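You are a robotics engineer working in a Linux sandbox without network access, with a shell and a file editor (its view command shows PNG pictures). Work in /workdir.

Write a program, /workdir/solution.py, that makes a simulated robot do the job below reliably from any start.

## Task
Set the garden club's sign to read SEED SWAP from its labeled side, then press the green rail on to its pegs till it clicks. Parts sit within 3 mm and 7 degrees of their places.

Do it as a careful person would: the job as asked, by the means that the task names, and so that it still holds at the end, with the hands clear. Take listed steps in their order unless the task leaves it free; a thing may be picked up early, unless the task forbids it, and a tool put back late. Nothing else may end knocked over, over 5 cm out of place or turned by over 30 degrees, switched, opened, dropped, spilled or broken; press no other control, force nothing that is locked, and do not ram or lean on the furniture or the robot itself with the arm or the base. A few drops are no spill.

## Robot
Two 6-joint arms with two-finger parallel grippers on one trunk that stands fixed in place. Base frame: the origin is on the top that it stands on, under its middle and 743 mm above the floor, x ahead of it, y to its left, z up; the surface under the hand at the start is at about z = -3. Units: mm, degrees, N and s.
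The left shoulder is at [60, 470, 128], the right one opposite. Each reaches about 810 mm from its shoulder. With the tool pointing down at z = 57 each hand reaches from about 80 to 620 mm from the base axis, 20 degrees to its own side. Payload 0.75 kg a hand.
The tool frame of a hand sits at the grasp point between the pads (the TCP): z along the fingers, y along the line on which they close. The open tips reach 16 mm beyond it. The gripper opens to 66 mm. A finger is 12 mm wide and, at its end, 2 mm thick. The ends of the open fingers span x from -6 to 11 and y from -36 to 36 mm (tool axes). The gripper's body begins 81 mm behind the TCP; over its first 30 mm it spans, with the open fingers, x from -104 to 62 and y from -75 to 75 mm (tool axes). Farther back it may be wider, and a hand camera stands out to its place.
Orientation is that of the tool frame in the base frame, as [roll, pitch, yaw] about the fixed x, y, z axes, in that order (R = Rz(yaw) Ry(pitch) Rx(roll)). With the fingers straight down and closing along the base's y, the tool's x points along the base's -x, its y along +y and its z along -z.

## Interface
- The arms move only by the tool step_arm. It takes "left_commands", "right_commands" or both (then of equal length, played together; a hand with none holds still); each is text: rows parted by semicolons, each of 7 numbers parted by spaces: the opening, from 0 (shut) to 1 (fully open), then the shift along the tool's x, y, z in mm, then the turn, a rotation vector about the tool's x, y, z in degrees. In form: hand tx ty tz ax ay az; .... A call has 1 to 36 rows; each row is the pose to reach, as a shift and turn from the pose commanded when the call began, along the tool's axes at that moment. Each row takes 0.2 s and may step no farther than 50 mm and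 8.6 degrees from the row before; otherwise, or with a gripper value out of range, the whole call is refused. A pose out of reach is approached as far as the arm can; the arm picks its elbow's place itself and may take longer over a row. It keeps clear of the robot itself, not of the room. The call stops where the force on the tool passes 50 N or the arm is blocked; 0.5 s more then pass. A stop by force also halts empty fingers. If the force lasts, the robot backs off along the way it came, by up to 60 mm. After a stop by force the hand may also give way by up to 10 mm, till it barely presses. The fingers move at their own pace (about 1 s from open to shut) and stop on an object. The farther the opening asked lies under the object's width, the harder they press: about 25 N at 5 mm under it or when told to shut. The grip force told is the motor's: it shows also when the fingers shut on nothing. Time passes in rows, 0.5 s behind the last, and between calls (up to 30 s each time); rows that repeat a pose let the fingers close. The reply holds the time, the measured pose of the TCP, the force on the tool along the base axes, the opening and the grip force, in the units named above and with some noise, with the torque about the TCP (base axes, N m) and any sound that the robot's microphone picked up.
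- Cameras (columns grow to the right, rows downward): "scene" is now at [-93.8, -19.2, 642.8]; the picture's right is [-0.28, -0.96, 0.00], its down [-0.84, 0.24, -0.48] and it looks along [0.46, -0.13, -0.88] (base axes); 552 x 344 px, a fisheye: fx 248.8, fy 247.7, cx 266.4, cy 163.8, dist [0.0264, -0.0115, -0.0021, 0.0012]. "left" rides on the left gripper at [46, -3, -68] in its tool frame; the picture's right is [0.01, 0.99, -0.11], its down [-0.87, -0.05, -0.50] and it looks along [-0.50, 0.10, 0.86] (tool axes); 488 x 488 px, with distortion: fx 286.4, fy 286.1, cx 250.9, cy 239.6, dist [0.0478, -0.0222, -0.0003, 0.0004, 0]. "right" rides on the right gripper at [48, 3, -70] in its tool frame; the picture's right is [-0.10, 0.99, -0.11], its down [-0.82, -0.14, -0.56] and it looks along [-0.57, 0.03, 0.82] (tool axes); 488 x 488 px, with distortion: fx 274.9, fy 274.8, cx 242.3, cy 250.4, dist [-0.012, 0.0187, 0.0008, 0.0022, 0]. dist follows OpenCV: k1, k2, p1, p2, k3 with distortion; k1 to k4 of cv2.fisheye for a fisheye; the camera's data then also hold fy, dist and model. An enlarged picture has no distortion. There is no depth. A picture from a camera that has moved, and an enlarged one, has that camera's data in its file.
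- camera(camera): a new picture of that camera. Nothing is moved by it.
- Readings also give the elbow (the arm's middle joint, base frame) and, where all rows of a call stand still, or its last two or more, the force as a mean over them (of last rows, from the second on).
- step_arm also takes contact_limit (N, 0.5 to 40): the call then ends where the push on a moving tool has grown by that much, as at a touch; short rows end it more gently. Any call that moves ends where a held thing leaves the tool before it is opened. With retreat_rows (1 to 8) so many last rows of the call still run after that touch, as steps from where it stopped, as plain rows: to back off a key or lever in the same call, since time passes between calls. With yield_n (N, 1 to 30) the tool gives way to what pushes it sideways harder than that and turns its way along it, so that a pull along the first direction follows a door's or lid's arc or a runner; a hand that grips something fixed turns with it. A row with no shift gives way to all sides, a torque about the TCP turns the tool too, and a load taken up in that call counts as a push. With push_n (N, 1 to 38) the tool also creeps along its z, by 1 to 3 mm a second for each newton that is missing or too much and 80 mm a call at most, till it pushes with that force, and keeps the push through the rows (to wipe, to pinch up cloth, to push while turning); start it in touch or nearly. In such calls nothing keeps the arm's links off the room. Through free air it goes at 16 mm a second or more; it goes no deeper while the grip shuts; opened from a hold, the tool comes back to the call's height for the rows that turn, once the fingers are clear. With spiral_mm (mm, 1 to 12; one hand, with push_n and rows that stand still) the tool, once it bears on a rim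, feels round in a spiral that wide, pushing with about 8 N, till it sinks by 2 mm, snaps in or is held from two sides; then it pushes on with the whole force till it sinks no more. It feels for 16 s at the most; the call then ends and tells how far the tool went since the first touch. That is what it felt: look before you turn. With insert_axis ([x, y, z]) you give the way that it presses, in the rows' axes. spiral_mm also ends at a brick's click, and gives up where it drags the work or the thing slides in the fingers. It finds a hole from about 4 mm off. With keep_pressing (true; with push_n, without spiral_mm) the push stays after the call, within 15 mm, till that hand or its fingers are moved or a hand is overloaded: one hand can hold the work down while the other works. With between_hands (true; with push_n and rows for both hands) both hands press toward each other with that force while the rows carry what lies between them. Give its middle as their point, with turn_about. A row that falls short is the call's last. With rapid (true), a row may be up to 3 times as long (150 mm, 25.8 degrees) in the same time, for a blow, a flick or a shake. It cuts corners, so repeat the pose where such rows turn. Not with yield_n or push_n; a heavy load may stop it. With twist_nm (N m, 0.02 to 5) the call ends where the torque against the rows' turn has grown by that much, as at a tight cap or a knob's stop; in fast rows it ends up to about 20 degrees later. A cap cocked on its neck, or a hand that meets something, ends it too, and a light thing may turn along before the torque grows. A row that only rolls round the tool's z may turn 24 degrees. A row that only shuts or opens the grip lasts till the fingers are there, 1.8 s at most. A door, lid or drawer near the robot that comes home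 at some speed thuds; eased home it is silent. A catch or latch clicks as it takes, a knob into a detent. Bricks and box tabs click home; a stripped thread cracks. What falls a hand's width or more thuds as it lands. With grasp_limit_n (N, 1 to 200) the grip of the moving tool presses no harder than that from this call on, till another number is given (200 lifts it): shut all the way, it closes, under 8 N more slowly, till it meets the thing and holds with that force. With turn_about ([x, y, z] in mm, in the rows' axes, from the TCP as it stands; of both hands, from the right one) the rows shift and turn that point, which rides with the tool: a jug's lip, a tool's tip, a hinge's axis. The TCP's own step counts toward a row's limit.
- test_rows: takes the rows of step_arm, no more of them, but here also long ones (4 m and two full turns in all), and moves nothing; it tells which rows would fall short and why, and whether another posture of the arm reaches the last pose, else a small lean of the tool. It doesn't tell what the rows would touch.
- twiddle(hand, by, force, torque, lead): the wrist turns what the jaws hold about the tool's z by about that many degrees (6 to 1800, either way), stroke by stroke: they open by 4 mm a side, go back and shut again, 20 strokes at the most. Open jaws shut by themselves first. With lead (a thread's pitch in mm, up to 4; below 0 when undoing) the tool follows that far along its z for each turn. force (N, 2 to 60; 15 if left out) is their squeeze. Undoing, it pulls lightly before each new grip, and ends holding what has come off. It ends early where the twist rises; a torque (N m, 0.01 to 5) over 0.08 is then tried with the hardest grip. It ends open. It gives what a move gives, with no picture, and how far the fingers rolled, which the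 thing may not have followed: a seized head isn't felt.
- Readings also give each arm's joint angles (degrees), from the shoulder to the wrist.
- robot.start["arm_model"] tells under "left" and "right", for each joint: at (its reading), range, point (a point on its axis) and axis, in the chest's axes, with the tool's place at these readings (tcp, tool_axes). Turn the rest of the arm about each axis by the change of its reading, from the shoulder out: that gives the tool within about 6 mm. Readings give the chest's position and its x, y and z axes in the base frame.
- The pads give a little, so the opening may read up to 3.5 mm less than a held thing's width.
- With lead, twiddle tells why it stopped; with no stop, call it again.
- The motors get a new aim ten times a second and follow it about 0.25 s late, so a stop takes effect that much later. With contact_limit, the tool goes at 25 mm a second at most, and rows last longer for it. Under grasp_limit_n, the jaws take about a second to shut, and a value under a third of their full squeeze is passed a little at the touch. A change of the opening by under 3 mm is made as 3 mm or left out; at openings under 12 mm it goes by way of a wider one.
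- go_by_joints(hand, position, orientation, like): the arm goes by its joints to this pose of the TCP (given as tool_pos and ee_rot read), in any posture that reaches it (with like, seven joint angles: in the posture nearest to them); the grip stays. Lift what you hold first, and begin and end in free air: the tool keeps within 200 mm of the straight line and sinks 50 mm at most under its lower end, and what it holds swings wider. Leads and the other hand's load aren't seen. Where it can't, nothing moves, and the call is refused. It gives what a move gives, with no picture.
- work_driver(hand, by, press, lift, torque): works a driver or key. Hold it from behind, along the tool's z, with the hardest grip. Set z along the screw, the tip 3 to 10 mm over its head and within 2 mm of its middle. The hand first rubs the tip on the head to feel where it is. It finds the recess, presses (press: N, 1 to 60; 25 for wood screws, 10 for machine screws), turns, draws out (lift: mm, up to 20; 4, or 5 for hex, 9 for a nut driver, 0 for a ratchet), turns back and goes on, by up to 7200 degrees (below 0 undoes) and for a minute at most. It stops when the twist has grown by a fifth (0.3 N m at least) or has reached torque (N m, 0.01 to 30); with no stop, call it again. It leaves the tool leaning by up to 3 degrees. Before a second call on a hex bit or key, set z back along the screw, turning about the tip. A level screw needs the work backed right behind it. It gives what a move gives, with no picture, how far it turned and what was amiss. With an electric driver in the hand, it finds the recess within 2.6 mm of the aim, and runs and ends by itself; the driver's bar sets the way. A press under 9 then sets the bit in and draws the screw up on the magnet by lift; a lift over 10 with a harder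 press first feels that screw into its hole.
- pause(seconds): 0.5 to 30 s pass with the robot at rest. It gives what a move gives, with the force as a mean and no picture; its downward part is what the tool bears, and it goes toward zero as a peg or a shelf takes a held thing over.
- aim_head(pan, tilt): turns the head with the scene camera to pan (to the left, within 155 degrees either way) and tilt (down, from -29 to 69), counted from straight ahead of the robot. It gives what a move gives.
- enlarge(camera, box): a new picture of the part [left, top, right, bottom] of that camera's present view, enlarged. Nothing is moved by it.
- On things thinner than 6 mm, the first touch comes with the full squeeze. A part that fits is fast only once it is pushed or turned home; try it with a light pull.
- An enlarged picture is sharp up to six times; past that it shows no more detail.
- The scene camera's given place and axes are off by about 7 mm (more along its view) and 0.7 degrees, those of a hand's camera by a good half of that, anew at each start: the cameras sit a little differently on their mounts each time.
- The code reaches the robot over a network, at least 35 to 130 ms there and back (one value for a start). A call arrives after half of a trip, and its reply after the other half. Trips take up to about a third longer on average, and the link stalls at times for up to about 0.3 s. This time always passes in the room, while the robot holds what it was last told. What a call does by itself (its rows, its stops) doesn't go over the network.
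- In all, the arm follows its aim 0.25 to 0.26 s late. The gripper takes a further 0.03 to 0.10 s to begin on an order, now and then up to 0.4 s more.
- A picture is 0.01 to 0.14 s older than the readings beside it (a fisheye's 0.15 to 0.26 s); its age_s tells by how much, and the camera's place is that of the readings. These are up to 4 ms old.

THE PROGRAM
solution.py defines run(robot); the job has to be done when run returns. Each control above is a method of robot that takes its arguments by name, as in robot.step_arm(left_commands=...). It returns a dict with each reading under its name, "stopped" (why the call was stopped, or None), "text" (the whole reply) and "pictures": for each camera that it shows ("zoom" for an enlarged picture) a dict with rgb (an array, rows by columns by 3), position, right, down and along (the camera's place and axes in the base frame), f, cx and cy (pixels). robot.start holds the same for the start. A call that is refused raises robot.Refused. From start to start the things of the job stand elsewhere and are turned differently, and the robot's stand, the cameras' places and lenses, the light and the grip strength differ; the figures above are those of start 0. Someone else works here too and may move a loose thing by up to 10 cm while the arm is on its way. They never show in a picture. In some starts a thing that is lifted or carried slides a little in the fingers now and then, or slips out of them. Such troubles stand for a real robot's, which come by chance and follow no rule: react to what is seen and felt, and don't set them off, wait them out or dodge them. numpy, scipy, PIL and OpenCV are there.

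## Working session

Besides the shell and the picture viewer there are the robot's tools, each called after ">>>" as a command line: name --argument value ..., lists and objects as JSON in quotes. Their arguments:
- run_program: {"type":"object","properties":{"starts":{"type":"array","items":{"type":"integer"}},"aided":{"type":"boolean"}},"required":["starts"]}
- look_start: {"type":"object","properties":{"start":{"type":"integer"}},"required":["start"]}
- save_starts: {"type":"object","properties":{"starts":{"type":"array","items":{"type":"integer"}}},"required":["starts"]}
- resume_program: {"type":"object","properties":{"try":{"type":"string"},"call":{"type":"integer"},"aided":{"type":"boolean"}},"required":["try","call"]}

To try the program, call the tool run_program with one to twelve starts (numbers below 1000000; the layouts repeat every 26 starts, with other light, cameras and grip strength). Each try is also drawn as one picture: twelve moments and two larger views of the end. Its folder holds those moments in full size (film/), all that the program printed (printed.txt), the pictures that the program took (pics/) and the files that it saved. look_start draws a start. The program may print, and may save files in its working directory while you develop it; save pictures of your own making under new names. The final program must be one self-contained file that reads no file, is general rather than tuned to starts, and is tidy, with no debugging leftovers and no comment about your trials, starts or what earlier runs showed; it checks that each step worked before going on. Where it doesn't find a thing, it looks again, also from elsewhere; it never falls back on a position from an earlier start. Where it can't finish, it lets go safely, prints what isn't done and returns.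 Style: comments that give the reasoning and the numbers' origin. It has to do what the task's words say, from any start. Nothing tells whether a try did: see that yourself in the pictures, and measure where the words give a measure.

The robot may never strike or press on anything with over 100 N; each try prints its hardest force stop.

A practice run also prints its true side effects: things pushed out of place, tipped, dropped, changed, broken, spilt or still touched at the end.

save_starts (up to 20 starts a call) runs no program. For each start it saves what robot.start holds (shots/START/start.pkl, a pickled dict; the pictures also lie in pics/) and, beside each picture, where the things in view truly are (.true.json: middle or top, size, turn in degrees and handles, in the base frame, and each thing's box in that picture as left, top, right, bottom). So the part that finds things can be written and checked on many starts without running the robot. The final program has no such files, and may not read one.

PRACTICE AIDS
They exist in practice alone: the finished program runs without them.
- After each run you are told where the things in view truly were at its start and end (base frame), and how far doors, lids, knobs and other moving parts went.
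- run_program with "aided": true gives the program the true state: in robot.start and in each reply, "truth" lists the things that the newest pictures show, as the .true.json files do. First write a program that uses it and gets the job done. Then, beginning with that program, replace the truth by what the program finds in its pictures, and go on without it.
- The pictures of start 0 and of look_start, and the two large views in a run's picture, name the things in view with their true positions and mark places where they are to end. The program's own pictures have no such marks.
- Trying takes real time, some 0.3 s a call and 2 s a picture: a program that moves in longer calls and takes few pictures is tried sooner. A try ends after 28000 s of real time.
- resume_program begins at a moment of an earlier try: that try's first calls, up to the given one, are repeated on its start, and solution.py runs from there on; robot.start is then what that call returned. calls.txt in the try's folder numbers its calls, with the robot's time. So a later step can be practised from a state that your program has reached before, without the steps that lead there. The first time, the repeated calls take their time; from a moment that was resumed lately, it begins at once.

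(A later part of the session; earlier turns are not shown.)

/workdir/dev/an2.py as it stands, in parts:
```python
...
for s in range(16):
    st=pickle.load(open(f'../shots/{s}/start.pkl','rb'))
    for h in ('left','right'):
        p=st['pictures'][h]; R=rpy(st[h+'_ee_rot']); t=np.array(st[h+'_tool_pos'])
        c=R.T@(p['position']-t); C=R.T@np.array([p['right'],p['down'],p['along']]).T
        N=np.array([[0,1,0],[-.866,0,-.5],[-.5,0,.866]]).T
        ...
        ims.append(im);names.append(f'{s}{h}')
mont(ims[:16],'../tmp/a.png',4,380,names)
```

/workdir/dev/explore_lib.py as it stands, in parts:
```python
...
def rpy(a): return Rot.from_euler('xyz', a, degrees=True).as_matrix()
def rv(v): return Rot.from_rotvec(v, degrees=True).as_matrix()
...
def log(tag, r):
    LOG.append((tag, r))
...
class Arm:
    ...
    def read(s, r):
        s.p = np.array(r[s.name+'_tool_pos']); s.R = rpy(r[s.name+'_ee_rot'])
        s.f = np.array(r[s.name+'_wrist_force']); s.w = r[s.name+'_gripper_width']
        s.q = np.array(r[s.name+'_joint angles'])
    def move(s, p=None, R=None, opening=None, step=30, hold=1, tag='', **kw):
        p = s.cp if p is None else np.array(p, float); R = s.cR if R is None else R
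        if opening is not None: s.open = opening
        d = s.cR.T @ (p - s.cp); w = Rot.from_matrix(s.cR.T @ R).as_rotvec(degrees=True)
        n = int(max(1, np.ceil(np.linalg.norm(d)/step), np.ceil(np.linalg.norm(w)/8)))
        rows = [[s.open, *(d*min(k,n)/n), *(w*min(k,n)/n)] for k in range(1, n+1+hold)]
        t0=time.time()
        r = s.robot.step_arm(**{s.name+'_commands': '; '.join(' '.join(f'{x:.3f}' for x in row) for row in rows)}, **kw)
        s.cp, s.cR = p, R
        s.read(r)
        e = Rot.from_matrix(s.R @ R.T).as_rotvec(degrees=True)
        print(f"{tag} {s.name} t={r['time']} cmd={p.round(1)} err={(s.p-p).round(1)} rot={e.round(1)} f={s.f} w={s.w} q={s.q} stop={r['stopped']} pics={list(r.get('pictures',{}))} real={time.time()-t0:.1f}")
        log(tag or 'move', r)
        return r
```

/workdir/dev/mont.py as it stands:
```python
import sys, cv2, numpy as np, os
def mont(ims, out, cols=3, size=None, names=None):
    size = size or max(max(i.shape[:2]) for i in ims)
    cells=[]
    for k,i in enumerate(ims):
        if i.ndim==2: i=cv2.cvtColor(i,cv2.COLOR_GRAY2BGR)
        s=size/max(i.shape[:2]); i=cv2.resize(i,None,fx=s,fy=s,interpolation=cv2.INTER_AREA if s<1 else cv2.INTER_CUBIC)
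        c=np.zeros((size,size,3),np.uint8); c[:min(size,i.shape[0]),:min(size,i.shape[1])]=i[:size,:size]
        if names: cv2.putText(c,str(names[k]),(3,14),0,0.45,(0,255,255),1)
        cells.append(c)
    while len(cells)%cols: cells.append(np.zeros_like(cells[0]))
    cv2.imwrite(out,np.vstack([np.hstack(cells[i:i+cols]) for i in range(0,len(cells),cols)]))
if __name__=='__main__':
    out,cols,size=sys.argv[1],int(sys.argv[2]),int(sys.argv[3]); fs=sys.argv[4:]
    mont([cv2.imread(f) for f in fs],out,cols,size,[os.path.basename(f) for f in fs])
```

View /workdir/tmp/a.png

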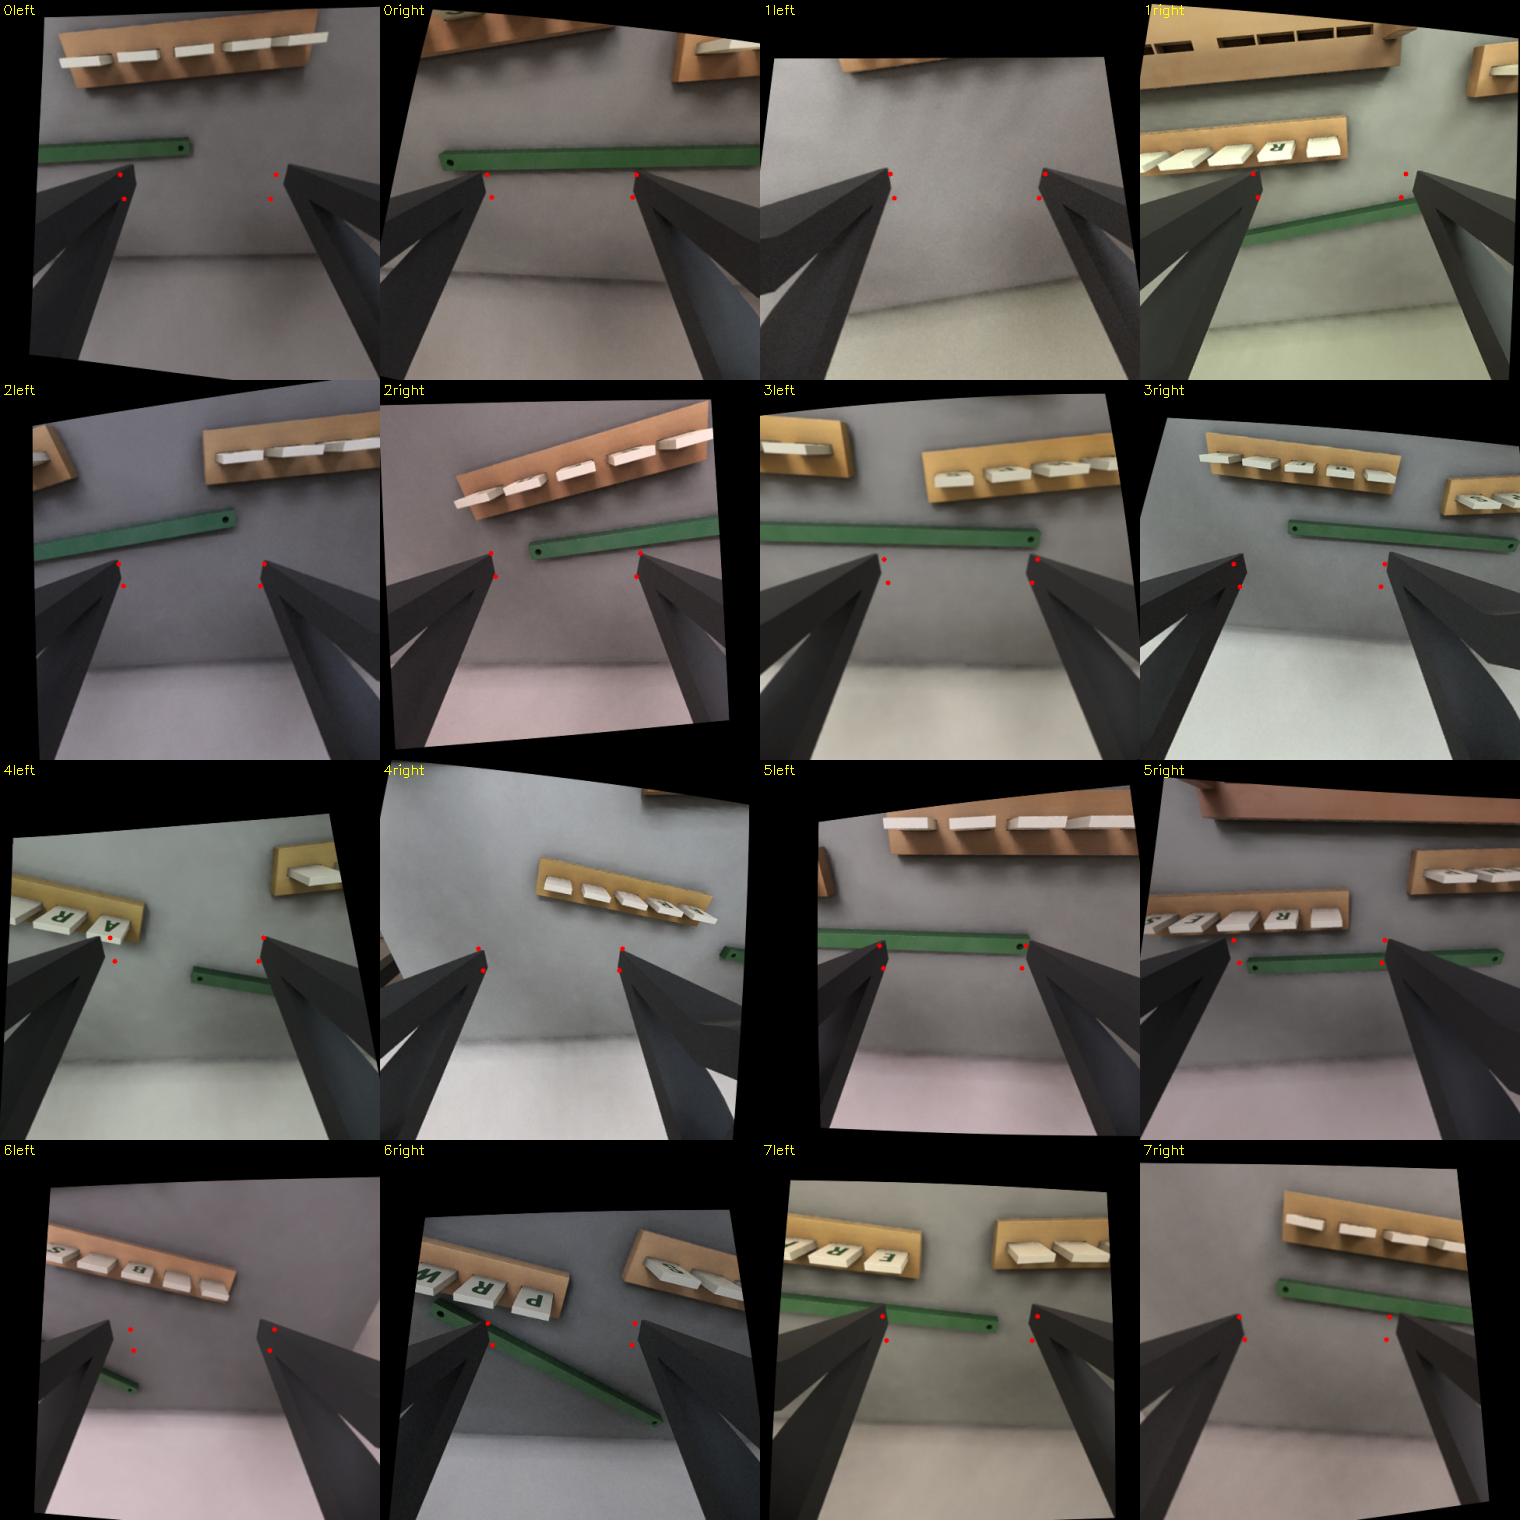

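```bash
cd /workdir/dev && cat > an3.py <<'EOF'
import pickle,numpy as np,cv2
from explore_lib import *
np.set_printoptions(precision=2,suppress=True,linewidth=200)
def sample(p,P):
    C=np.array([p['right'],p['down'],p['along']]); v=(P-p['position'])@C.T
    x,y=v[...,0]/v[...,2],v[...,1]/v[...,2]
    bad=(v[...,2]<=0)|(x*x+y*y>2.2)
    if 'dist' in p:
        r=x*x+y*y; k=1+p['dist'][0]*r+p['dist'][1]*r*r; x=x*k;y=y*k
    x[bad]=9
    return cv2.remap(p['rgb'][...,::-1].copy(),(x*p['f']+p['cx']).astype('f'),(y*p.get('fy',p['f'])+p['cy']).astype('f'),cv2.INTER_LINEAR)
# mean inner face of fingers
out=[]
for y in (-33,33):
    acc=[]
    for s in range(16):
        st=pickle.load(open(f'../shots/{s}/start.pkl','rb'))
        for h in ('left','right'):
            R=rpy(st[h+'_ee_rot']); t=np.array(st[h+'_tool_pos'])
            Z,X=np.mgrid[-70:30:.2,-50:50:.2]
            acc.append(sample(st['pictures'][h],np.stack([X,0*X+y,Z],-1)@R.T+t))
    a=np.array(acc,float); a[a==0]=np.nan
    im=np.nan_to_num(np.nanmedian(a,0)*1.8).clip(0,255).astype(np.uint8)
    for k in range(0,500,50):
        im[k,::4]=(0,255,255);im[::4,k]=(0,255,255); cv2.putText(im,str(k//5-50),(k,12),0,.4,(0,0,255));cv2.putText(im,str(k//5-70),(0,k),0,.4,(0,0,255))
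    out.append(im)
top=np.hstack(out+[np.zeros((500,500,3),np.uint8)])
L=pickle.load(open('../runs/003_start0/log.pkl','rb'))
rows=[]
s=443/420
for i in (1,2):
    Y,X=np.mgrid[60:-60:-1/3,-250:250:1/3]
    im=sample(L[i][1]['pictures']['zoom'],(np.stack([X,Y,0*X+26],-1)*s)@rv([0,0,-96]).T+[150,81,-3])
    for k in range(0,1500,30):
        im[::6,k]=(0,255,255)
        if k%60==30: cv2.putText(im,str(k//3-250),(k,12),0,.4,(0,0,255))
    for k in range(0,360,30): im[k,::6]=(0,255,255)
    rows.append(im)
cv2.imwrite('../tmp/a.png',np.vstack([top]+rows))
EOF
python3 an3.py 2>/dev/null
```

```text
(no output)
```

View /workdir/tmp/a.png

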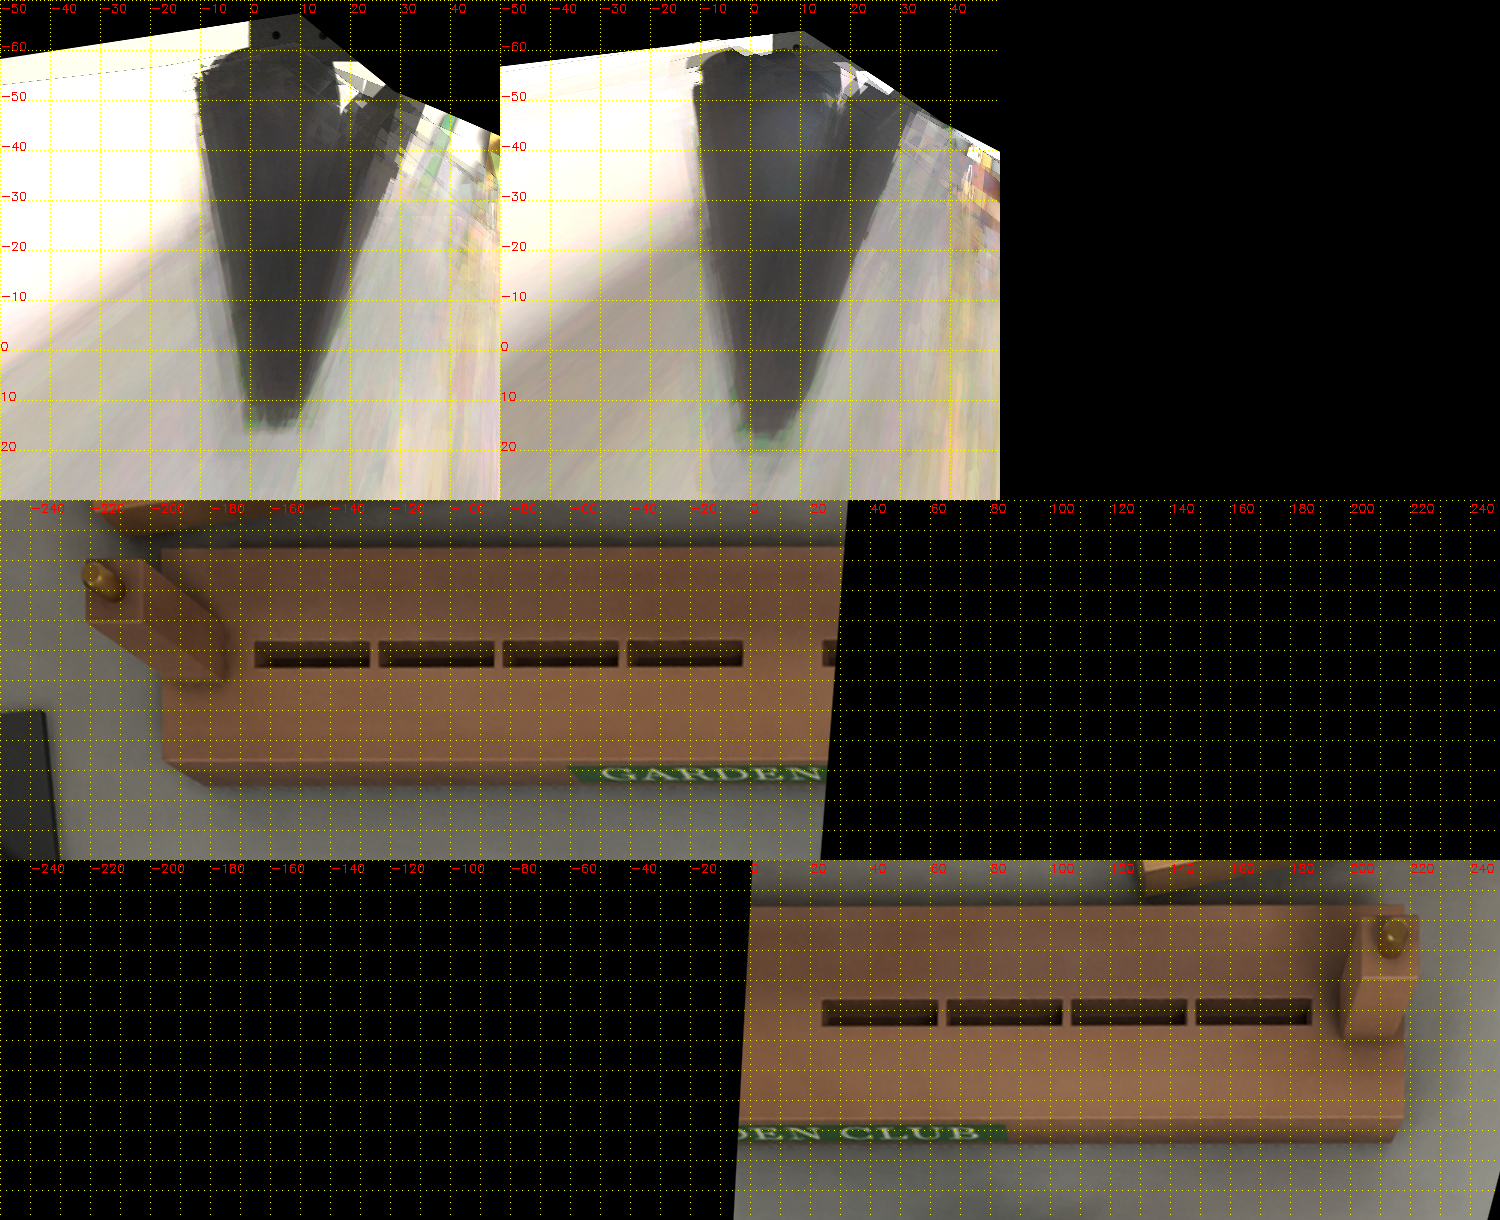

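```bash
mkdir -p /workdir/src && cd /workdir/src && cat > 10_geom.py <<'EOF'
import cv2
import numpy as np
from scipy.optimize import linear_sum_assignment
from scipy.spatial.transform import Rotation

# ---------------------------------------------------------------- the parts
# Sizes in mm, as measured in close pictures. All parts of a set are larger or
# smaller by one common factor, which the program measures (World.scale).
# Each part's frame: origin in the middle of its underside, x along it, z up.
# A tile's letter and the stand's label are on the side that faces -y.
TEXT = "SEEDSWAP"
TILE = (38.0, 8.0, 64.0)
STAND = (420.0, 72.0, 26.0)
HOLDER = (290.0, 56.0, 20.0)
RAIL = (420.0, 22.0, 18.0)
POST = (18.0, 20.0, 80.0)
STAND_SLOTS = (-159, -117, -75, -33, 33, 75, 117, 159)
HOLDER_SLOTS = (-112, -56, 0, 56, 112)
SLOT = (39.0, 9.0)
CHAMFER = 0.8
STAND_FLOOR, HOLDER_FLOOR = 14.0, 8.0      # height of the slots' bottoms
PEG_X, PEG_TOP, PEG_RADIUS = 198.0, 93.0, 4.0
HOLE_RADIUS = 4.5

TABLE, WOOD, IVORY, GREEN, DARK = range(5)   # what a surface looks like
UP = np.array([0.0, 0.0, 1.0])


# ------------------------------------------------------------------- poses
def pose(shift=(0, 0, 0), turn=(0, 0, 0)):
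    """4x4 pose from a shift and a rotation vector in degrees."""
    T = np.eye(4)
    T[:3, :3] = cv2.Rodrigues(np.radians(np.array(turn, float)))[0]
    T[:3, 3] = shift
    return T


def inv(T):
    out = np.eye(4)
    out[:3, :3] = T[:3, :3].T
    out[:3, 3] = -T[:3, :3].T @ T[:3, 3]
    return out


def apply(T, points):
    return np.asarray(points, float) @ T[:3, :3].T + T[:3, 3]


def twist(T):
    """Shift and rotation vector (degrees) of a pose: the inverse of pose()."""
    return np.r_[T[:3, 3], Rotation.from_matrix(T[:3, :3]).as_rotvec(degrees=True)]


def gap(A, B):
    """Shift and turn, along the base axes, that take pose A to pose B."""
    return np.r_[B[:3, 3] - A[:3, 3], twist(B @ inv(A))[3:]]


def raised(T, height):
    return pose(height * UP) @ T


def norm(v):
    return np.linalg.norm(v, axis=-1)


def yaw_of(T):
    return np.degrees(np.arctan2(T[1, 0], T[0, 0]))


EOF
cat > 20_vision.py <<'EOF'
# --------------------------------------------------------- the scene's model
class Frame:
    """A pose that rides on a parent frame; it may carry a shape."""

    def __init__(self, local=None, parent=None):
        self.local = np.eye(4) if local is None else local
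        self.parent = parent
        self.boxes = []      # (low corner, high corner, material)
        self.edges = np.zeros((0, 8))   # a point each mm: place, tangent, edge number, is a rim
        self.size = 1.0

    @property
    def world(self):
        return self.local if self.parent is None else self.parent.world @ self.local

    def rides_on(self, other):
        return self is other or (self.parent is not None and self.parent.rides_on(other))

    def attach(self, parent):
        """Changes the parent and keeps the pose."""
        self.local = self.world if parent is None else inv(parent.world) @ self.world
        self.parent = parent

    def point(self, *xyz):
        return apply(self.world, np.array(xyz, float) * self.size)

    def add_edge(self, a, b, rim=False):
        """A rim has something dark on its left, seen from the frame's +z."""
        a, b = np.array(a, float), np.array(b, float)
        length = norm(b - a)
        margin = min(1.5, length / 2)     # corners are rounded and blurred
        steps = np.linspace(margin, length - margin, max(1, int(length - 2 * margin) + 1))
        tangent = (b - a) / length
        rest = np.tile([*tangent, len(self.edges), rim], (len(steps), 1))
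        self.edges = np.vstack([self.edges, np.c_[a + steps[:, None] * tangent, rest]])

    def add_box(self, size, material, x=0.0, bottom=0.0):
        low = np.array([x - size[0] / 2, -size[1] / 2, bottom])
        high = np.array([x + size[0] / 2, size[1] / 2, size[2]])
        self.boxes.append((low, high, material))
        for corner in np.ndindex(2, 2, 2):
            for axis in range(3):
                if not corner[axis]:
                    a = np.where(corner, high, low)
                    self.add_edge(a, np.where(np.arange(3) == axis, high, a))

    def add_opening(self, outline, z):
        """A slot or hole in a top face; its outline runs anticlockwise."""
        for a, b in zip(outline, np.roll(outline, -1, axis=0)):
            self.add_edge([*a, z], [*b, z], rim=True)


class Rack(Frame):
    """The stand or a holder: a wooden bar with a row of slots."""

    def __init__(self, is_stand):
        super().__init__()
        self.is_stand = is_stand
        self.dims = STAND if is_stand else HOLDER
        self.slots = STAND_SLOTS if is_stand else HOLDER_SLOTS
        self.floor = STAND_FLOOR if is_stand else HOLDER_FLOOR
        self.tiles = [None] * len(self.slots)
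        self.add_box(self.dims, WOOD)
        corners = np.array([[-1, -1], [1, -1], [1, 1], [-1, 1]]) * np.array(SLOT) / 2
        for x in self.slots:
            self.add_opening(corners + [x, 0], self.dims[2] - CHAMFER)
        if is_stand:
            for x in (-PEG_X, PEG_X):
                self.add_box(POST, WOOD, x, bottom=STAND[2])

    def seat(self, slot, turned=False):
        """Pose, in the rack's frame, of a tile that sits in this slot."""
        return pose(np.array([self.slots[slot], 0, self.floor]) * self.size, (0, 0, 180 * turned))

    def take(self, tile, slot, turned):
        self.tiles[slot] = tile
        tile.parent, tile.local = self, self.seat(slot, turned)
        tile.slot, tile.turned = slot, turned


class Tile(Frame):
    def __init__(self, size):
        super().__init__()
        self.size, self.dims = size, TILE
        self.letter, self.slot, self.turned = None, None, False
        self.add_box(TILE, IVORY)


class Rail(Frame):
    def __init__(self):
        super().__init__()
        self.dims = RAIL
        self.add_box(RAIL, GREEN)
        angles = np.radians(np.arange(0, 360, 15))
        for x in (-PEG_X, PEG_X):
            self.add_opening(np.c_[np.cos(angles), np.sin(angles)] * HOLE_RADIUS + [x, 0], RAIL[2])


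def cast(bodies, origin, rays):
    """What rays meet first: distance, material, and a number for that face."""
    reach = np.full(len(rays), np.inf)
    material = np.full(len(rays), TABLE)
    face = np.zeros(len(rays), int)
    count = 0
    for body in bodies:
        T = inv(body.world)
        start, way = apply(T, origin), rays @ T[:3, :3].T + 1e-12
        for low, high, kind in body.boxes:
            count += 3
            a, b = (low * body.size - start) / way, (high * body.size - start) / way
            entries = np.minimum(a, b)
            entry = entries.max(1)
            hit = (entry < np.maximum(a, b).min(1)) & (entry > 0) & (entry < reach)
            reach[hit], material[hit], face[hit] = entry[hit], kind, count + entries.argmax(1)[hit]
    return reach, material, face


# ----------------------------------------------------------------- pictures
def camera_pose(picture):
    T = pose(picture["position"])
    axes = np.array([picture["right"], picture["down"], picture["along"]], float).T
    T[:3, :3] = Rotation.from_matrix(axes).as_matrix()
    return T


def tints(rgb):
    """Brightness, warmth and greenness as logarithms, so that differences
    between them depend neither on the light nor on the camera's colour cast.
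    The 12 added keeps the grain of dark pixels from counting as colour."""
    r, g, b = np.moveaxis(np.log(rgb + 12.0), -1, 0)
    return (r + g + b) / 3, r - (g + b) / 2, g - (2 * r + b) / 3


def lookup(image, uv):
    """Bilinear values of an image at pixel positions of any shape."""
    flat = np.clip(uv, -1e4, 1e4).reshape(-1, 2).astype(np.float32)
    rows = np.resize(flat, (len(flat) // 1000 + 1, 1000, 2))     # remap takes 32767 a side at most
    out = cv2.remap(image, rows, None, cv2.INTER_LINEAR, borderMode=cv2.BORDER_REPLICATE)
    return out.reshape(-1, *image.shape[2:])[:len(flat)].reshape(uv.shape[:-1] + image.shape[2:])


class View:
    """A picture without distortion, and the frame of its camera."""

    def __init__(self, picture, frame):
        self.frame = frame
        self.rgb = cv2.GaussianBlur(np.asarray(picture["rgb"], np.float32), (0, 0), 0.7)
        self.f, self.centre = picture["f"], np.array([picture["cx"], picture["cy"]])
        self.clear = np.zeros(self.rgb.shape[:2], np.float32)     # 0 where the robot hides things
        self.clear[3:-3, 3:-3] = 1

    @property
    def eye(self):
        return self.frame.world[:3, 3]

    def project(self, points):
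        """Pixel positions and depths of points in the base frame."""
        c = apply(inv(self.frame.world), points)
        return c[..., :2] / np.maximum(c[..., 2:], 1e-3) * self.f + self.centre, c[..., 2]

    def rays(self, uv):
        d = np.c_[(uv - self.centre) / self.f, np.ones(len(uv))] @ self.frame.world[:3, :3].T
        return d / norm(d)[:, None]

    def on_level(self, uv, z):
        d = self.rays(uv)
        return self.eye + d * ((z - self.eye[2]) / np.minimum(d[:, 2], -1e-3))[:, None]

    def shows(self, uv):
        return lookup(self.clear, uv) > 0.99

    def colours(self, points):
        return lookup(self.rgb, self.project(points)[0])

    def maps(self):
        """How surely each pixel is wood and green, from 0 to 1. The grey top
        is the least coloured large area, so it tells the colour cast."""
        _, warm, green = tints(cv2.GaussianBlur(self.rgb, (0, 0), 1.0))
        seen = self.clear > 0
        seen &= green < np.percentile(green[seen], 50) + 0.25
        grey = seen & (warm < np.percentile(warm[seen], 25) + 0.04)
        warm0 = np.clip(np.median(warm[grey]), -0.15, 0.15)
        green0 = np.clip(np.median(green[grey]), -0.1, 0.1)
        return np.clip((warm - warm0 - 0.1) / 0.12, 0, 1), np.clip((green - green0 - 0.12) / 0.12, 0, 1)


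# --------------------------------------------------- fitting model to picture
class Matches:
    """Points on the model's edges that a view should show, and where the
    picture has an edge of the right kind within `reach` pixels of each."""

    def __init__(self, view, bodies, reach):
        self.view, self.bodies = view, bodies
        self.owner = np.concatenate([np.full(len(b.edges), i) for i, b in enumerate(bodies)])
        self.local = np.vstack([b.edges[:, :3] * b.size for b in bodies])
        tangent = np.vstack([b.edges[:, 3:6] @ b.world[:3, :3].T for b in bodies])
        edge, rim = np.vstack([b.edges[:, 6:] for b in bodies]).T
        points = self.points()
        uv, depth = view.project(points)
        along = view.project(points + tangent)[0] - uv
        # One point every 4 pixels; an edge seen end-on is of no use.
        step = np.minimum(norm(along), 4.0)
        keep = np.diff(np.floor(np.cumsum(step) / 4.0), prepend=0) > 0
        keep &= (depth > 15) & (step > 0.1) & view.shows(uv)
        k = np.flatnonzero(keep)
        rays = points[k] - view.eye
        slack = np.where(rim[k] > 0, 3.0, 0.3)       # a rim lies a little under the top face
        k = k[cast(bodies, view.eye, rays / norm(rays)[:, None])[0] > norm(rays) - slack]
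        self.owner, self.local, uv, rim = self.owner[k], self.local[k], uv[k], rim[k] > 0
        self.edge = edge[k]
        along = along[k] / norm(along[k])[:, None]
        self.normal = np.c_[along[:, 1], -along[:, 0]]

        # What lies on either side, right at the edge and 3 pixels off.
        sides = [cast(bodies, view.eye, view.rays(uv + d * self.normal)) for d in (-3, -0.2, 0.2, 3)]
        before, after = sides[1][1], np.where(rim, DARK, sides[2][1])
        crease = before == after
        plain = (sides[0][1] == sides[1][1]) & (sides[3][1] == sides[2][1])
        alone = (sides[0][2] == sides[1][2]) & (sides[3][2] == sides[2][2])
        usable = np.where(crease, alone & (reach <= 6), plain)
        for d in (-reach, reach):
            usable &= view.shows(uv + d * self.normal)
        self.outline = usable & ~crease
        self.trust = np.where(alone, 1.0, 0.5)     # a sliver of another face blurs the edge
        offset, strength = self._search(uv, along, before, after, reach)
        self.found = usable & (strength > 0)
        self.uv = uv + offset[:, None] * self.normal

    def _search(self, uv, along, before, after, reach):
        d = np.arange(-reach - 4, reach + 5)
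        line = uv[:, None] + d[None, :, None] * self.normal[:, None]
        rgb = sum(lookup(self.view.rgb, line + t * along[:, None]) for t in (-1.5, 0, 1.5)) / 3
        slope = norm(rgb[:, 4:-2] - rgb[:, 2:-4]) / 2
        light, warm, green = (t[:, 6:-2] - t[:, 2:-6] for t in tints(rgb))

        def towards(material):
            return ((after == material) * 1.0 - (before == material))[:, None]

        # The change of tint across the edge, in units of the least change that counts.
        change = np.abs(light) / 0.05
        change = np.where(towards(WOOD) != 0, towards(WOOD) * warm / 0.08, change)
        change = np.where(towards(GREEN) != 0, towards(GREEN) * green / 0.08, change)
        change = np.where(towards(DARK) != 0, -light / 0.12, change)
        left, mid, right = slope[:, :-2], slope[:, 1:-1], slope[:, 2:]
        score = ((mid >= left) & (mid > right) & (mid > 2) & (change > 1)) * np.sqrt(mid) * np.minimum(change, 3)
        score = score * (1 - 0.4 * (d[4:-4] / reach) ** 2)
        best = (np.arange(len(uv)), score.argmax(1))
        between = 0.5 * (left - right)[best] / np.minimum((left - 2 * mid + right)[best], -1e-6)
        return d[4:-4][best[1]] + np.clip(between, -0.5, 0.5), score[best]

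    def points(self):
        T = np.array([b.world for b in self.bodies])[self.owner]
        return np.einsum("nij,nj->ni", T[:, :3, :3], self.local) + T[:, :3, 3]

    def misses(self):
        return np.sum((self.uv - self.view.project(self.points())[0]) * self.normal, 1)

    def slopes(self, frames):
        """Pixels across each edge per mm and degree of each frame's own motion."""
        points, view = self.points(), self.view
        c = apply(inv(view.frame.world), points)
        pull = np.c_[self.normal, -np.sum(self.normal * c[:, :2], 1) / c[:, 2]] * (view.f / c[:, 2:])
        pull = pull @ view.frame.world[:3, :3].T
        blocks = []
        for frame in frames:
            moves = np.array([b.rides_on(frame) * 1.0 - view.frame.rides_on(frame) for b in self.bodies])
            T = frame.world
            g = pull @ T[:3, :3] * moves[self.owner, None]
            blocks += [g, np.radians(np.cross(apply(inv(T), points), g))]
        return np.hstack(blocks)


class Fit:
    """Moves frames till the model's edges lie on those of the pictures.
    `free` gives for each frame how far it may be off, in mm and degrees along
    and about its own axes."""

    def __init__(self, views, bodies, free, reaches=(12, 6, 3, 3)):
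        self.frames = list(free)
        self.bodies = bodies
        start = [frame.local for frame in self.frames]
        self.spread = np.concatenate([free[frame] for frame in self.frames]).astype(float)
        x = np.zeros(len(self.spread))       # in units of the spreads
        for reach in reaches:
            self.matches = [Matches(view, bodies, reach) for view in views]
            for tolerance in (reach / 2, reach / 3, reach / 5, reach / 5):
                self.information, pull = np.eye(len(x)), -x
                for m in self.matches:
                    miss, J = m.misses(), m.slopes(self.frames) * self.spread
                    # Wrong matches lose their weight. Neighbouring points err
                    # alike, so each counts as good to a pixel only.
                    weight = m.found * m.trust / (1 + (miss / (1.5 * tolerance)) ** 2) ** 2 / max(1.0, tolerance) ** 2
                    self.information = self.information + J.T @ (J * weight[:, None])
                    pull = pull + J.T @ (weight * miss)
                x = x + np.linalg.solve(self.information, pull)
                for frame, T, step in zip(self.frames, start, (x * self.spread).reshape(-1, 6)):
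                    frame.local = T @ pose(step[:3], step[3:])
        self.expected, self.met = np.zeros(len(bodies)), np.zeros(len(bodies))
        for m in self.matches:
            np.add.at(self.expected, m.owner, m.outline)
            np.add.at(self.met, m.owner, m.outline & m.found & (np.abs(m.misses()) < 1.5))

    def support(self, *bodies):
        """Share and number of these bodies' outline points that lie on an edge."""
        k = [self.bodies.index(b) for b in bodies or self.bodies]
        return self.met[k].sum() / max(1.0, self.expected[k].sum()), int(self.met[k].sum())

    def doubt(self, frame):
        """Standard deviations left in a frame's pose."""
        k = 6 * self.frames.index(frame)
        return (np.sqrt(np.diag(np.linalg.inv(self.information))) * self.spread)[k:k + 6]


def swing_to_match(view, bodies, span):
    """The turn of the camera, within `span` degrees about each axis, with which
    the model's wood and green best cover the picture's. Areas, unlike edges,
    can't be mistaken for their neighbours, so this comes before a Fit."""
    cell = 6
    margin = int(np.tan(np.radians(span)) * view.f * 1.3 / cell) + 1
    size = np.array(view.clear.shape[::-1]) // cell
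    clear = cv2.resize(view.clear, size, interpolation=cv2.INTER_AREA) > 0.5
    seen = [clear * (2 * cv2.resize(m, size, interpolation=cv2.INTER_AREA) - 1) for m in view.maps()]
    seen = cv2.GaussianBlur(np.dstack(seen).astype(np.float32), (0, 0), 0.8)
    seen[[0, -1]], seen[:, [0, -1]] = 0, 0
    grid = np.stack(np.meshgrid(*(np.arange(-margin, n + margin, 1.5) for n in size)), -1).reshape(-1, 2)
    rays = view.rays((grid + 0.5) * cell)
    material = cast(bodies, view.eye, rays)[1]
    chosen = (material == WOOD) | (material == GREEN)
    rays, channel = rays[chosen] @ view.frame.world[:3, :3], (material[chosen] == GREEN) * 1
    best = np.zeros(3)
    if not len(rays):
        return best
    for half, steps in ((span, 9), (span / 4, 5)):
        turns = best + np.array(list(np.ndindex(steps, steps, steps))) * (2 * half / (steps - 1)) - half
        c = rays @ Rotation.from_rotvec(turns, degrees=True).as_matrix()
        uv = (c[..., :2] / np.maximum(c[..., 2:], 0.05) * view.f + view.centre) / cell - 0.5
        score = lookup(seen, uv)[:, np.arange(len(rays)), channel].sum(1)
        best = turns[np.argmax(score - 0.01 * abs(score.max()) * (norm(turns) / span) ** 2)]
    return best


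EOF
cd ../dev && cat > vt.py <<'EOF'
import glob,pickle,json,time
exec(''.join(open(f).read() for f in sorted(glob.glob('/workdir/src/[1-8]*.py'))))
from mont import mont
np.set_printoptions(precision=2,suppress=True,linewidth=200)
def undist(p):
    if 'dist' not in p: return p
    p=dict(p); K=np.array([[p['f'],0,p['cx']],[0,p['fy'],p['cy']],[0,0,1]]); K2=K.copy(); K2[1,1]=K[0,0]
    p['rgb']=cv2.undistort(p['rgb'],K,p['dist'],None,K2); del p['dist']; return p
def draw(m,z=2):
    im=cv2.resize(m.view.rgb[...,::-1].clip(0,255).astype(np.uint8),None,fx=z,fy=z,interpolation=cv2.INTER_CUBIC)
    cs,_=cv2.findContours((cv2.resize(m.view.clear,None,fx=z,fy=z)>0.5).astype(np.uint8),cv2.RETR_LIST,cv2.CHAIN_APPROX_SIMPLE); cv2.drawContours(im,cs,-1,(255,128,0),1)
    uv=m.view.project(m.points())[0]; e=m.misses()
    for p,f,o,x in zip(uv,m.found,m.outline,e):
        if not (o or f): continue
        c=((0,255,0) if abs(x)<0.6 else (0,255,255) if abs(x)<1.5 else (255,0,255)) if f else (0,0,255)
        cv2.circle(im,tuple(int(round(k)) for k in ((p+.5)*z-.5)*16),16,c,-1,cv2.LINE_AA,4)
    return im
def tool(r,h):
    T=pose(r[h+'_tool_pos']); T[:3,:3]=Rotation.from_euler('xyz',r[h+'_ee_rot'],degrees=True).as_matrix(); return T
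def true_world(th):
    s=np.mean([t['size'][0]/{'sign stand':420,'top rail':420,'letter holder':290}[t['name']] for t in th if 'tile' not in t['name']])
    z0=np.mean([t['foot_top_z'][0] for t in th if 'tile' not in t['name']]); B=[]
    for t in th:
        if 'tile' in t['name']: continue
        b=Rail() if 'rail' in t['name'] else Rack('stand' in t['name']); b.size=s; b.local=pose([*t['centre'][:2],z0],[0,0,t['yaw']]); B.append(b)
    B.sort(key=lambda b:(isinstance(b,Rail),not getattr(b,'is_stand',0),-b.local[1,3]))
    for h in B[1:3]:
        for k in range(5):
            t=Tile(s); h.take(t,k,False); B.append(t)
    return B
EOF
cat > t1.py <<'EOF'
from vt import *
L=pickle.load(open('../runs/004_start0/log.pkl','rb'))
def mask(view,hand,w):
    for sg in(-1,1):
        P=np.array([[-3,-2,19],[12,-2,19],[12,5,19],[-15,-2,-55],[26,-2,-45],[26,30,-45],[-15,30,-55]],float); P[:,1]=(P[:,1]+w/2)*sg
        uv=view.project(apply(hand.world,P))[0]
        cv2.fillConvexPoly(view.clear,cv2.convexHull(uv.clip(-5000,5000).astype(np.int32)),0)
ims=[];res=[]
for tag,r in L[1:]:
    if 'left_tool_pos' in r: last=r
    if not r['pictures'] or tag[0]=='S' or tag[-1]=='z': continue
    p=undist(r['pictures']['left']); B=true_world(L[0][1]['truth'])
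    T=tool(last,'left'); 
    mount=inv(tool(L[0][1],'left'))@camera_pose(L[0][1]['pictures']['left'])
    T=camera_pose(p)@inv(mount)
    hand=Frame(T); cam=Frame(mount,hand); v=View(p,cam); mask(v,hand,66)
    t0=time.time(); w=swing_to_match(v,B,8); t1=time.time()
    hand.local=cam.world@pose(turn=w)@inv(mount)
    free={hand:[10,10,10,3,3,3]}; free.update({b:[2,2,0,0,0,.7] for b in B[1:4]}); free.update({b:[.3,.3,0,0,0,1.5] for b in B[4:]})
    F=Fit([v],B,free)
    print(tag,'creep',gap(tool(last,'left'),T)[:3],'read',T[:3,3],'err',gap(T,hand.world),'%.2f %d'%F.support(),'%.2f %.2f'%(t1-t0,time.time()-t1))
    ims.append(draw(F.matches[0]))
print(F.doubt(hand))
mont(ims[:6],'../tmp/a.png',3,660)
EOF
python3 t1.py
```

```text
post creep [ 0.47  0.08 -0.26] read [172.47 261.38 142.64] err [ 2.51 -1.36  1.69  2.09 -3.94 -4.07] 0.95 656 0.07 0.10
slot creep [ 0.45  0.15 -0.31] read [162.05 147.95  69.39] err [-0.49 -4.56 -1.04  1.18 -2.46 -5.07] 0.88 540 0.10 0.08
side creep [ 0.31 -0.3   0.03] read [190.91 197.4  138.63] err [ 7.85  0.22  0.16  3.1  -3.1  -4.53] 0.91 438 0.05 0.08
side creep [ 0.15 -0.47 -0.08] read [173.05 188.33  74.32] err [ 6.75  5.54 -1.83  2.32 -2.12 -5.25] 0.68 240 0.07 0.07
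postside creep [ 0.21 -0.54 -0.33] read [231.31 287.76 138.77] err [ 9.84  6.4   4.13  3.01 -2.63 -4.04] 0.90 356 0.04 0.07
h0 creep [ 0.54 -0.08  0.01] read [150.94  72.92 109.81] err [-3.09 -3.83 -1.31  0.6  -4.25 -4.14] 0.91 570 0.04 0.09
h creep [ 0.57 -0.1   0.02] read [151.17  72.9  109.82] err [-3.16 -3.88 -1.27  0.61 -4.33 -4.14] 0.89 562 0.05 0.09
h creep [ 0.75 -0.19 -0.02] read [153.95  72.61 109.68] err [-3.18 -4.27 -1.19  0.67 -4.29 -4.14] 0.91 580 0.05 0.09
h creep [ 0.27  0.05 -0.08] read [155.27  72.15 109.72] err [-3.03 -3.38 -1.    0.66 -4.3  -4.13] 0.89 571 0.05 0.09
h creep [0.69 0.08 0.  ] read [157.69  72.68 109.7 ] err [-3.07 -4.13 -1.14  0.71 -4.25 -4.12] 0.91 572 0.05 0.09
h creep [0.59 0.07 0.01] read [157.69  72.47 109.71] err [-2.99 -3.97 -1.14  0.7  -4.24 -4.12] 0.92 582 0.05 0.09
h creep [0.26 0.07 0.01] read [155.86  72.07 109.61] err [-2.74 -3.15 -0.93  0.64 -4.22 -4.12] 0.90 580 0.05 0.09
h creep [ 0.62  0.14 -0.27] read [154.02  71.54 109.43] err [-3.19 -3.99 -0.92  0.68 -4.29 -4.12] 0.91 579 0.05 0.09
h creep [1.03 0.24 0.23] read [153.03  71.44 109.73] err [-3.45 -4.43 -1.35  0.7  -4.31 -4.14] 0.91 574 0.05 0.10
h creep [ 0.42 -0.05  0.12] read [150.32  70.65 109.72] err [-2.82 -3.59 -1.32  0.62 -4.2  -4.15] 0.91 564 0.08 0.09
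h creep [0.89 0.24 0.13] read [148.49  70.34 109.73] err [-3.42 -4.14 -1.49  0.59 -4.34 -4.13] 0.92 566 0.06 0.09
h creep [ 0.69  0.03 -0.16] read [146.59  69.73 109.54] err [-3.07 -3.9  -1.28  0.59 -4.2  -4.15] 0.93 566 0.05 0.10
h creep [ 0.33  0.24 -0.1 ] read [144.53  69.34 109.6 ] err [-2.86 -3.52 -1.24  0.51 -4.16 -4.15] 0.93 579 0.05 0.09
h creep [ 0.56 -0.06 -0.2 ] read [146.56  69.54 109.5 ] err [-3.17 -3.97 -1.24  0.56 -4.25 -4.16] 0.91 555 0.06 0.09
h creep [ 0.64  0.05 -0.01] read [150.64  70.35 109.59] err [-3.13 -3.94 -1.24  0.62 -4.26 -4.16] 0.91 564 0.05 0.09
h creep [ 0.61  0.04 -0.  ] read [150.81  70.34 109.6 ] err [-3.07 -3.58 -1.19  0.6  -4.25 -4.16] 0.92 576 0.05 0.09
h creep [ 0.68  0.03 -0.23] read [151.08  72.83 107.37] err [-3.16 -4.27 -1.29  0.65 -4.28 -4.16] 0.87 544 0.05 0.09
h creep [ 0.61  0.32 -0.13] read [151.21  74.62 105.27] err [-2.68 -4.72 -1.23  0.8  -3.97 -4.22] 0.88 542 0.05 0.09
h creep [0.6  0.08 0.06] read [151.5   76.98 103.86] err [-2.6  -4.72 -1.35  0.85 -3.87 -4.28] 0.89 545 0.06 0.09
h creep [0.59 0.08 0.06] read [151.49  76.98 103.86] err [-2.66 -4.69 -1.35  0.84 -3.91 -4.27] 0.90 542 0.06 0.10
h creep [ 0.55  0.06 -0.12] read [151.75  75.56 105.18] err [-2.87 -4.53 -1.36  0.78 -4.06 -4.22] 0.87 539 0.05 0.10
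h creep [ 0.63 -0.14 -0.12] read [152.03  73.86 107.08] err [-3.07 -4.   -1.16  0.68 -4.24 -4.17] 0.89 559 0.06 0.09
h creep [ 0.22  0.1  -0.31] read [152.02  71.7  109.49] err [-3.05 -4.15 -0.97  0.65 -4.31 -4.15] 0.91 581 0.08 0.09
h creep [0.4  0.16 0.32] read [151.9   69.56 109.92] err [-3.08 -3.08 -1.34  0.59 -4.32 -4.12] 0.89 565 0.05 0.09
h creep [ 0.43  0.07 -0.19] read [151.93  67.47 109.91] err [-3.08 -3.46 -1.09  0.6  -4.35 -4.11] 0.90 568 0.05 0.09
h creep [ 0.72  0.26 -0.28] read [152.12  66.36 109.62] err [-3.5  -3.79 -1.05  0.6  -4.39 -4.11] 0.90 573 0.04 0.09
h creep [ 0.37 -0.05  0.13] read [152.17  63.45 110.53] err [-3.37 -3.62 -1.23  0.6  -4.42 -4.08] 0.91 575 0.05 0.09
h creep [ 0.26  0.2  -0.24] read [151.96  64.6  109.26] err [-3.34 -3.8  -1.    0.61 -4.38 -4.09] 0.89 561 0.06 0.09
h creep [ 0.38 -0.16 -0.01] read [150.98  68.54 104.69] err [-2.6  -3.81 -1.37  0.68 -4.   -4.21] 0.89 546 0.05 0.09
h creep [ 0.58 -0.25 -0.04] read [151.18  68.85 106.16] err [-2.94 -3.63 -1.41  0.65 -4.19 -4.13] 0.89 549 0.05 0.09
h creep [0.91 0.18 0.17] read [151.11  70.78 107.17] err [-3.11 -4.52 -1.45  0.74 -4.14 -4.16] 0.89 549 0.05 0.09
h creep [0.46 0.22 0.01] read [150.56  72.02 109.61] err [-2.83 -4.55 -1.38  0.68 -4.21 -4.13] 0.90 557 0.05 0.09
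h creep [0.34 0.23 0.1 ] read [150.64  71.23 112.5 ] err [-2.93 -4.39 -1.35  0.64 -4.36 -4.07] 0.91 570 0.05 0.09
h creep [ 0.59  0.22 -0.06] read [150.99  70.52 112.44] err [-3.16 -4.   -1.26  0.61 -4.38 -4.08] 0.89 558 0.05 0.09
h creep [0.73 0.45 0.02] read [151.43  69.05 112.22] err [-3.33 -4.09 -1.11  0.61 -4.35 -4.07] 0.90 564 0.05 0.10
h creep [ 0.66  0.13 -0.2 ] read [151.16  69.33 109.7 ] err [-3.12 -3.92 -1.16  0.63 -4.31 -4.12] 0.89 554 0.08 0.09
h creep [ 0.61  0.12 -0.16] read [151.11  69.52 107.14] err [-3.2  -4.13 -1.13  0.62 -4.31 -4.14] 0.88 547 0.05 0.09
h creep [ 0.43 -0.08  0.08] read [151.03  69.32 105.58] err [-2.9  -3.41 -1.28  0.6  -4.19 -4.18] 0.90 559 0.05 0.09
h creep [ 0.79  0.21 -0.11] read [151.29  69.01 104.69] err [-2.99 -3.14 -1.19  0.58 -4.15 -4.19] 0.91 562 0.05 0.09
h creep [ 0.27 -0.01 -0.16] read [151.27  68.79 102.64] err [-2.71 -3.61 -1.34  0.64 -3.99 -4.26] 0.90 551 0.05 0.09
h creep [ 0.2   0.19 -0.02] read [151.2   69.19 100.58] err [-2.67 -3.99 -1.35  0.66 -3.95 -4.29] 0.90 546 0.05 0.09
h creep [ 0.51  0.19 -0.13] read [151.01  70.99 100.47] err [-2.61 -2.94 -1.12  0.58 -3.89 -4.29] 0.90 548 0.05 0.10
h creep [ 0.52  0.38 -0.2 ] read [150.82  71.88 104.1 ] err [-2.61 -4.18 -1.24  0.68 -3.96 -4.23] 0.88 548 0.05 0.09
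[0.31 0.19 0.15 0.13 0.07 0.03]
```

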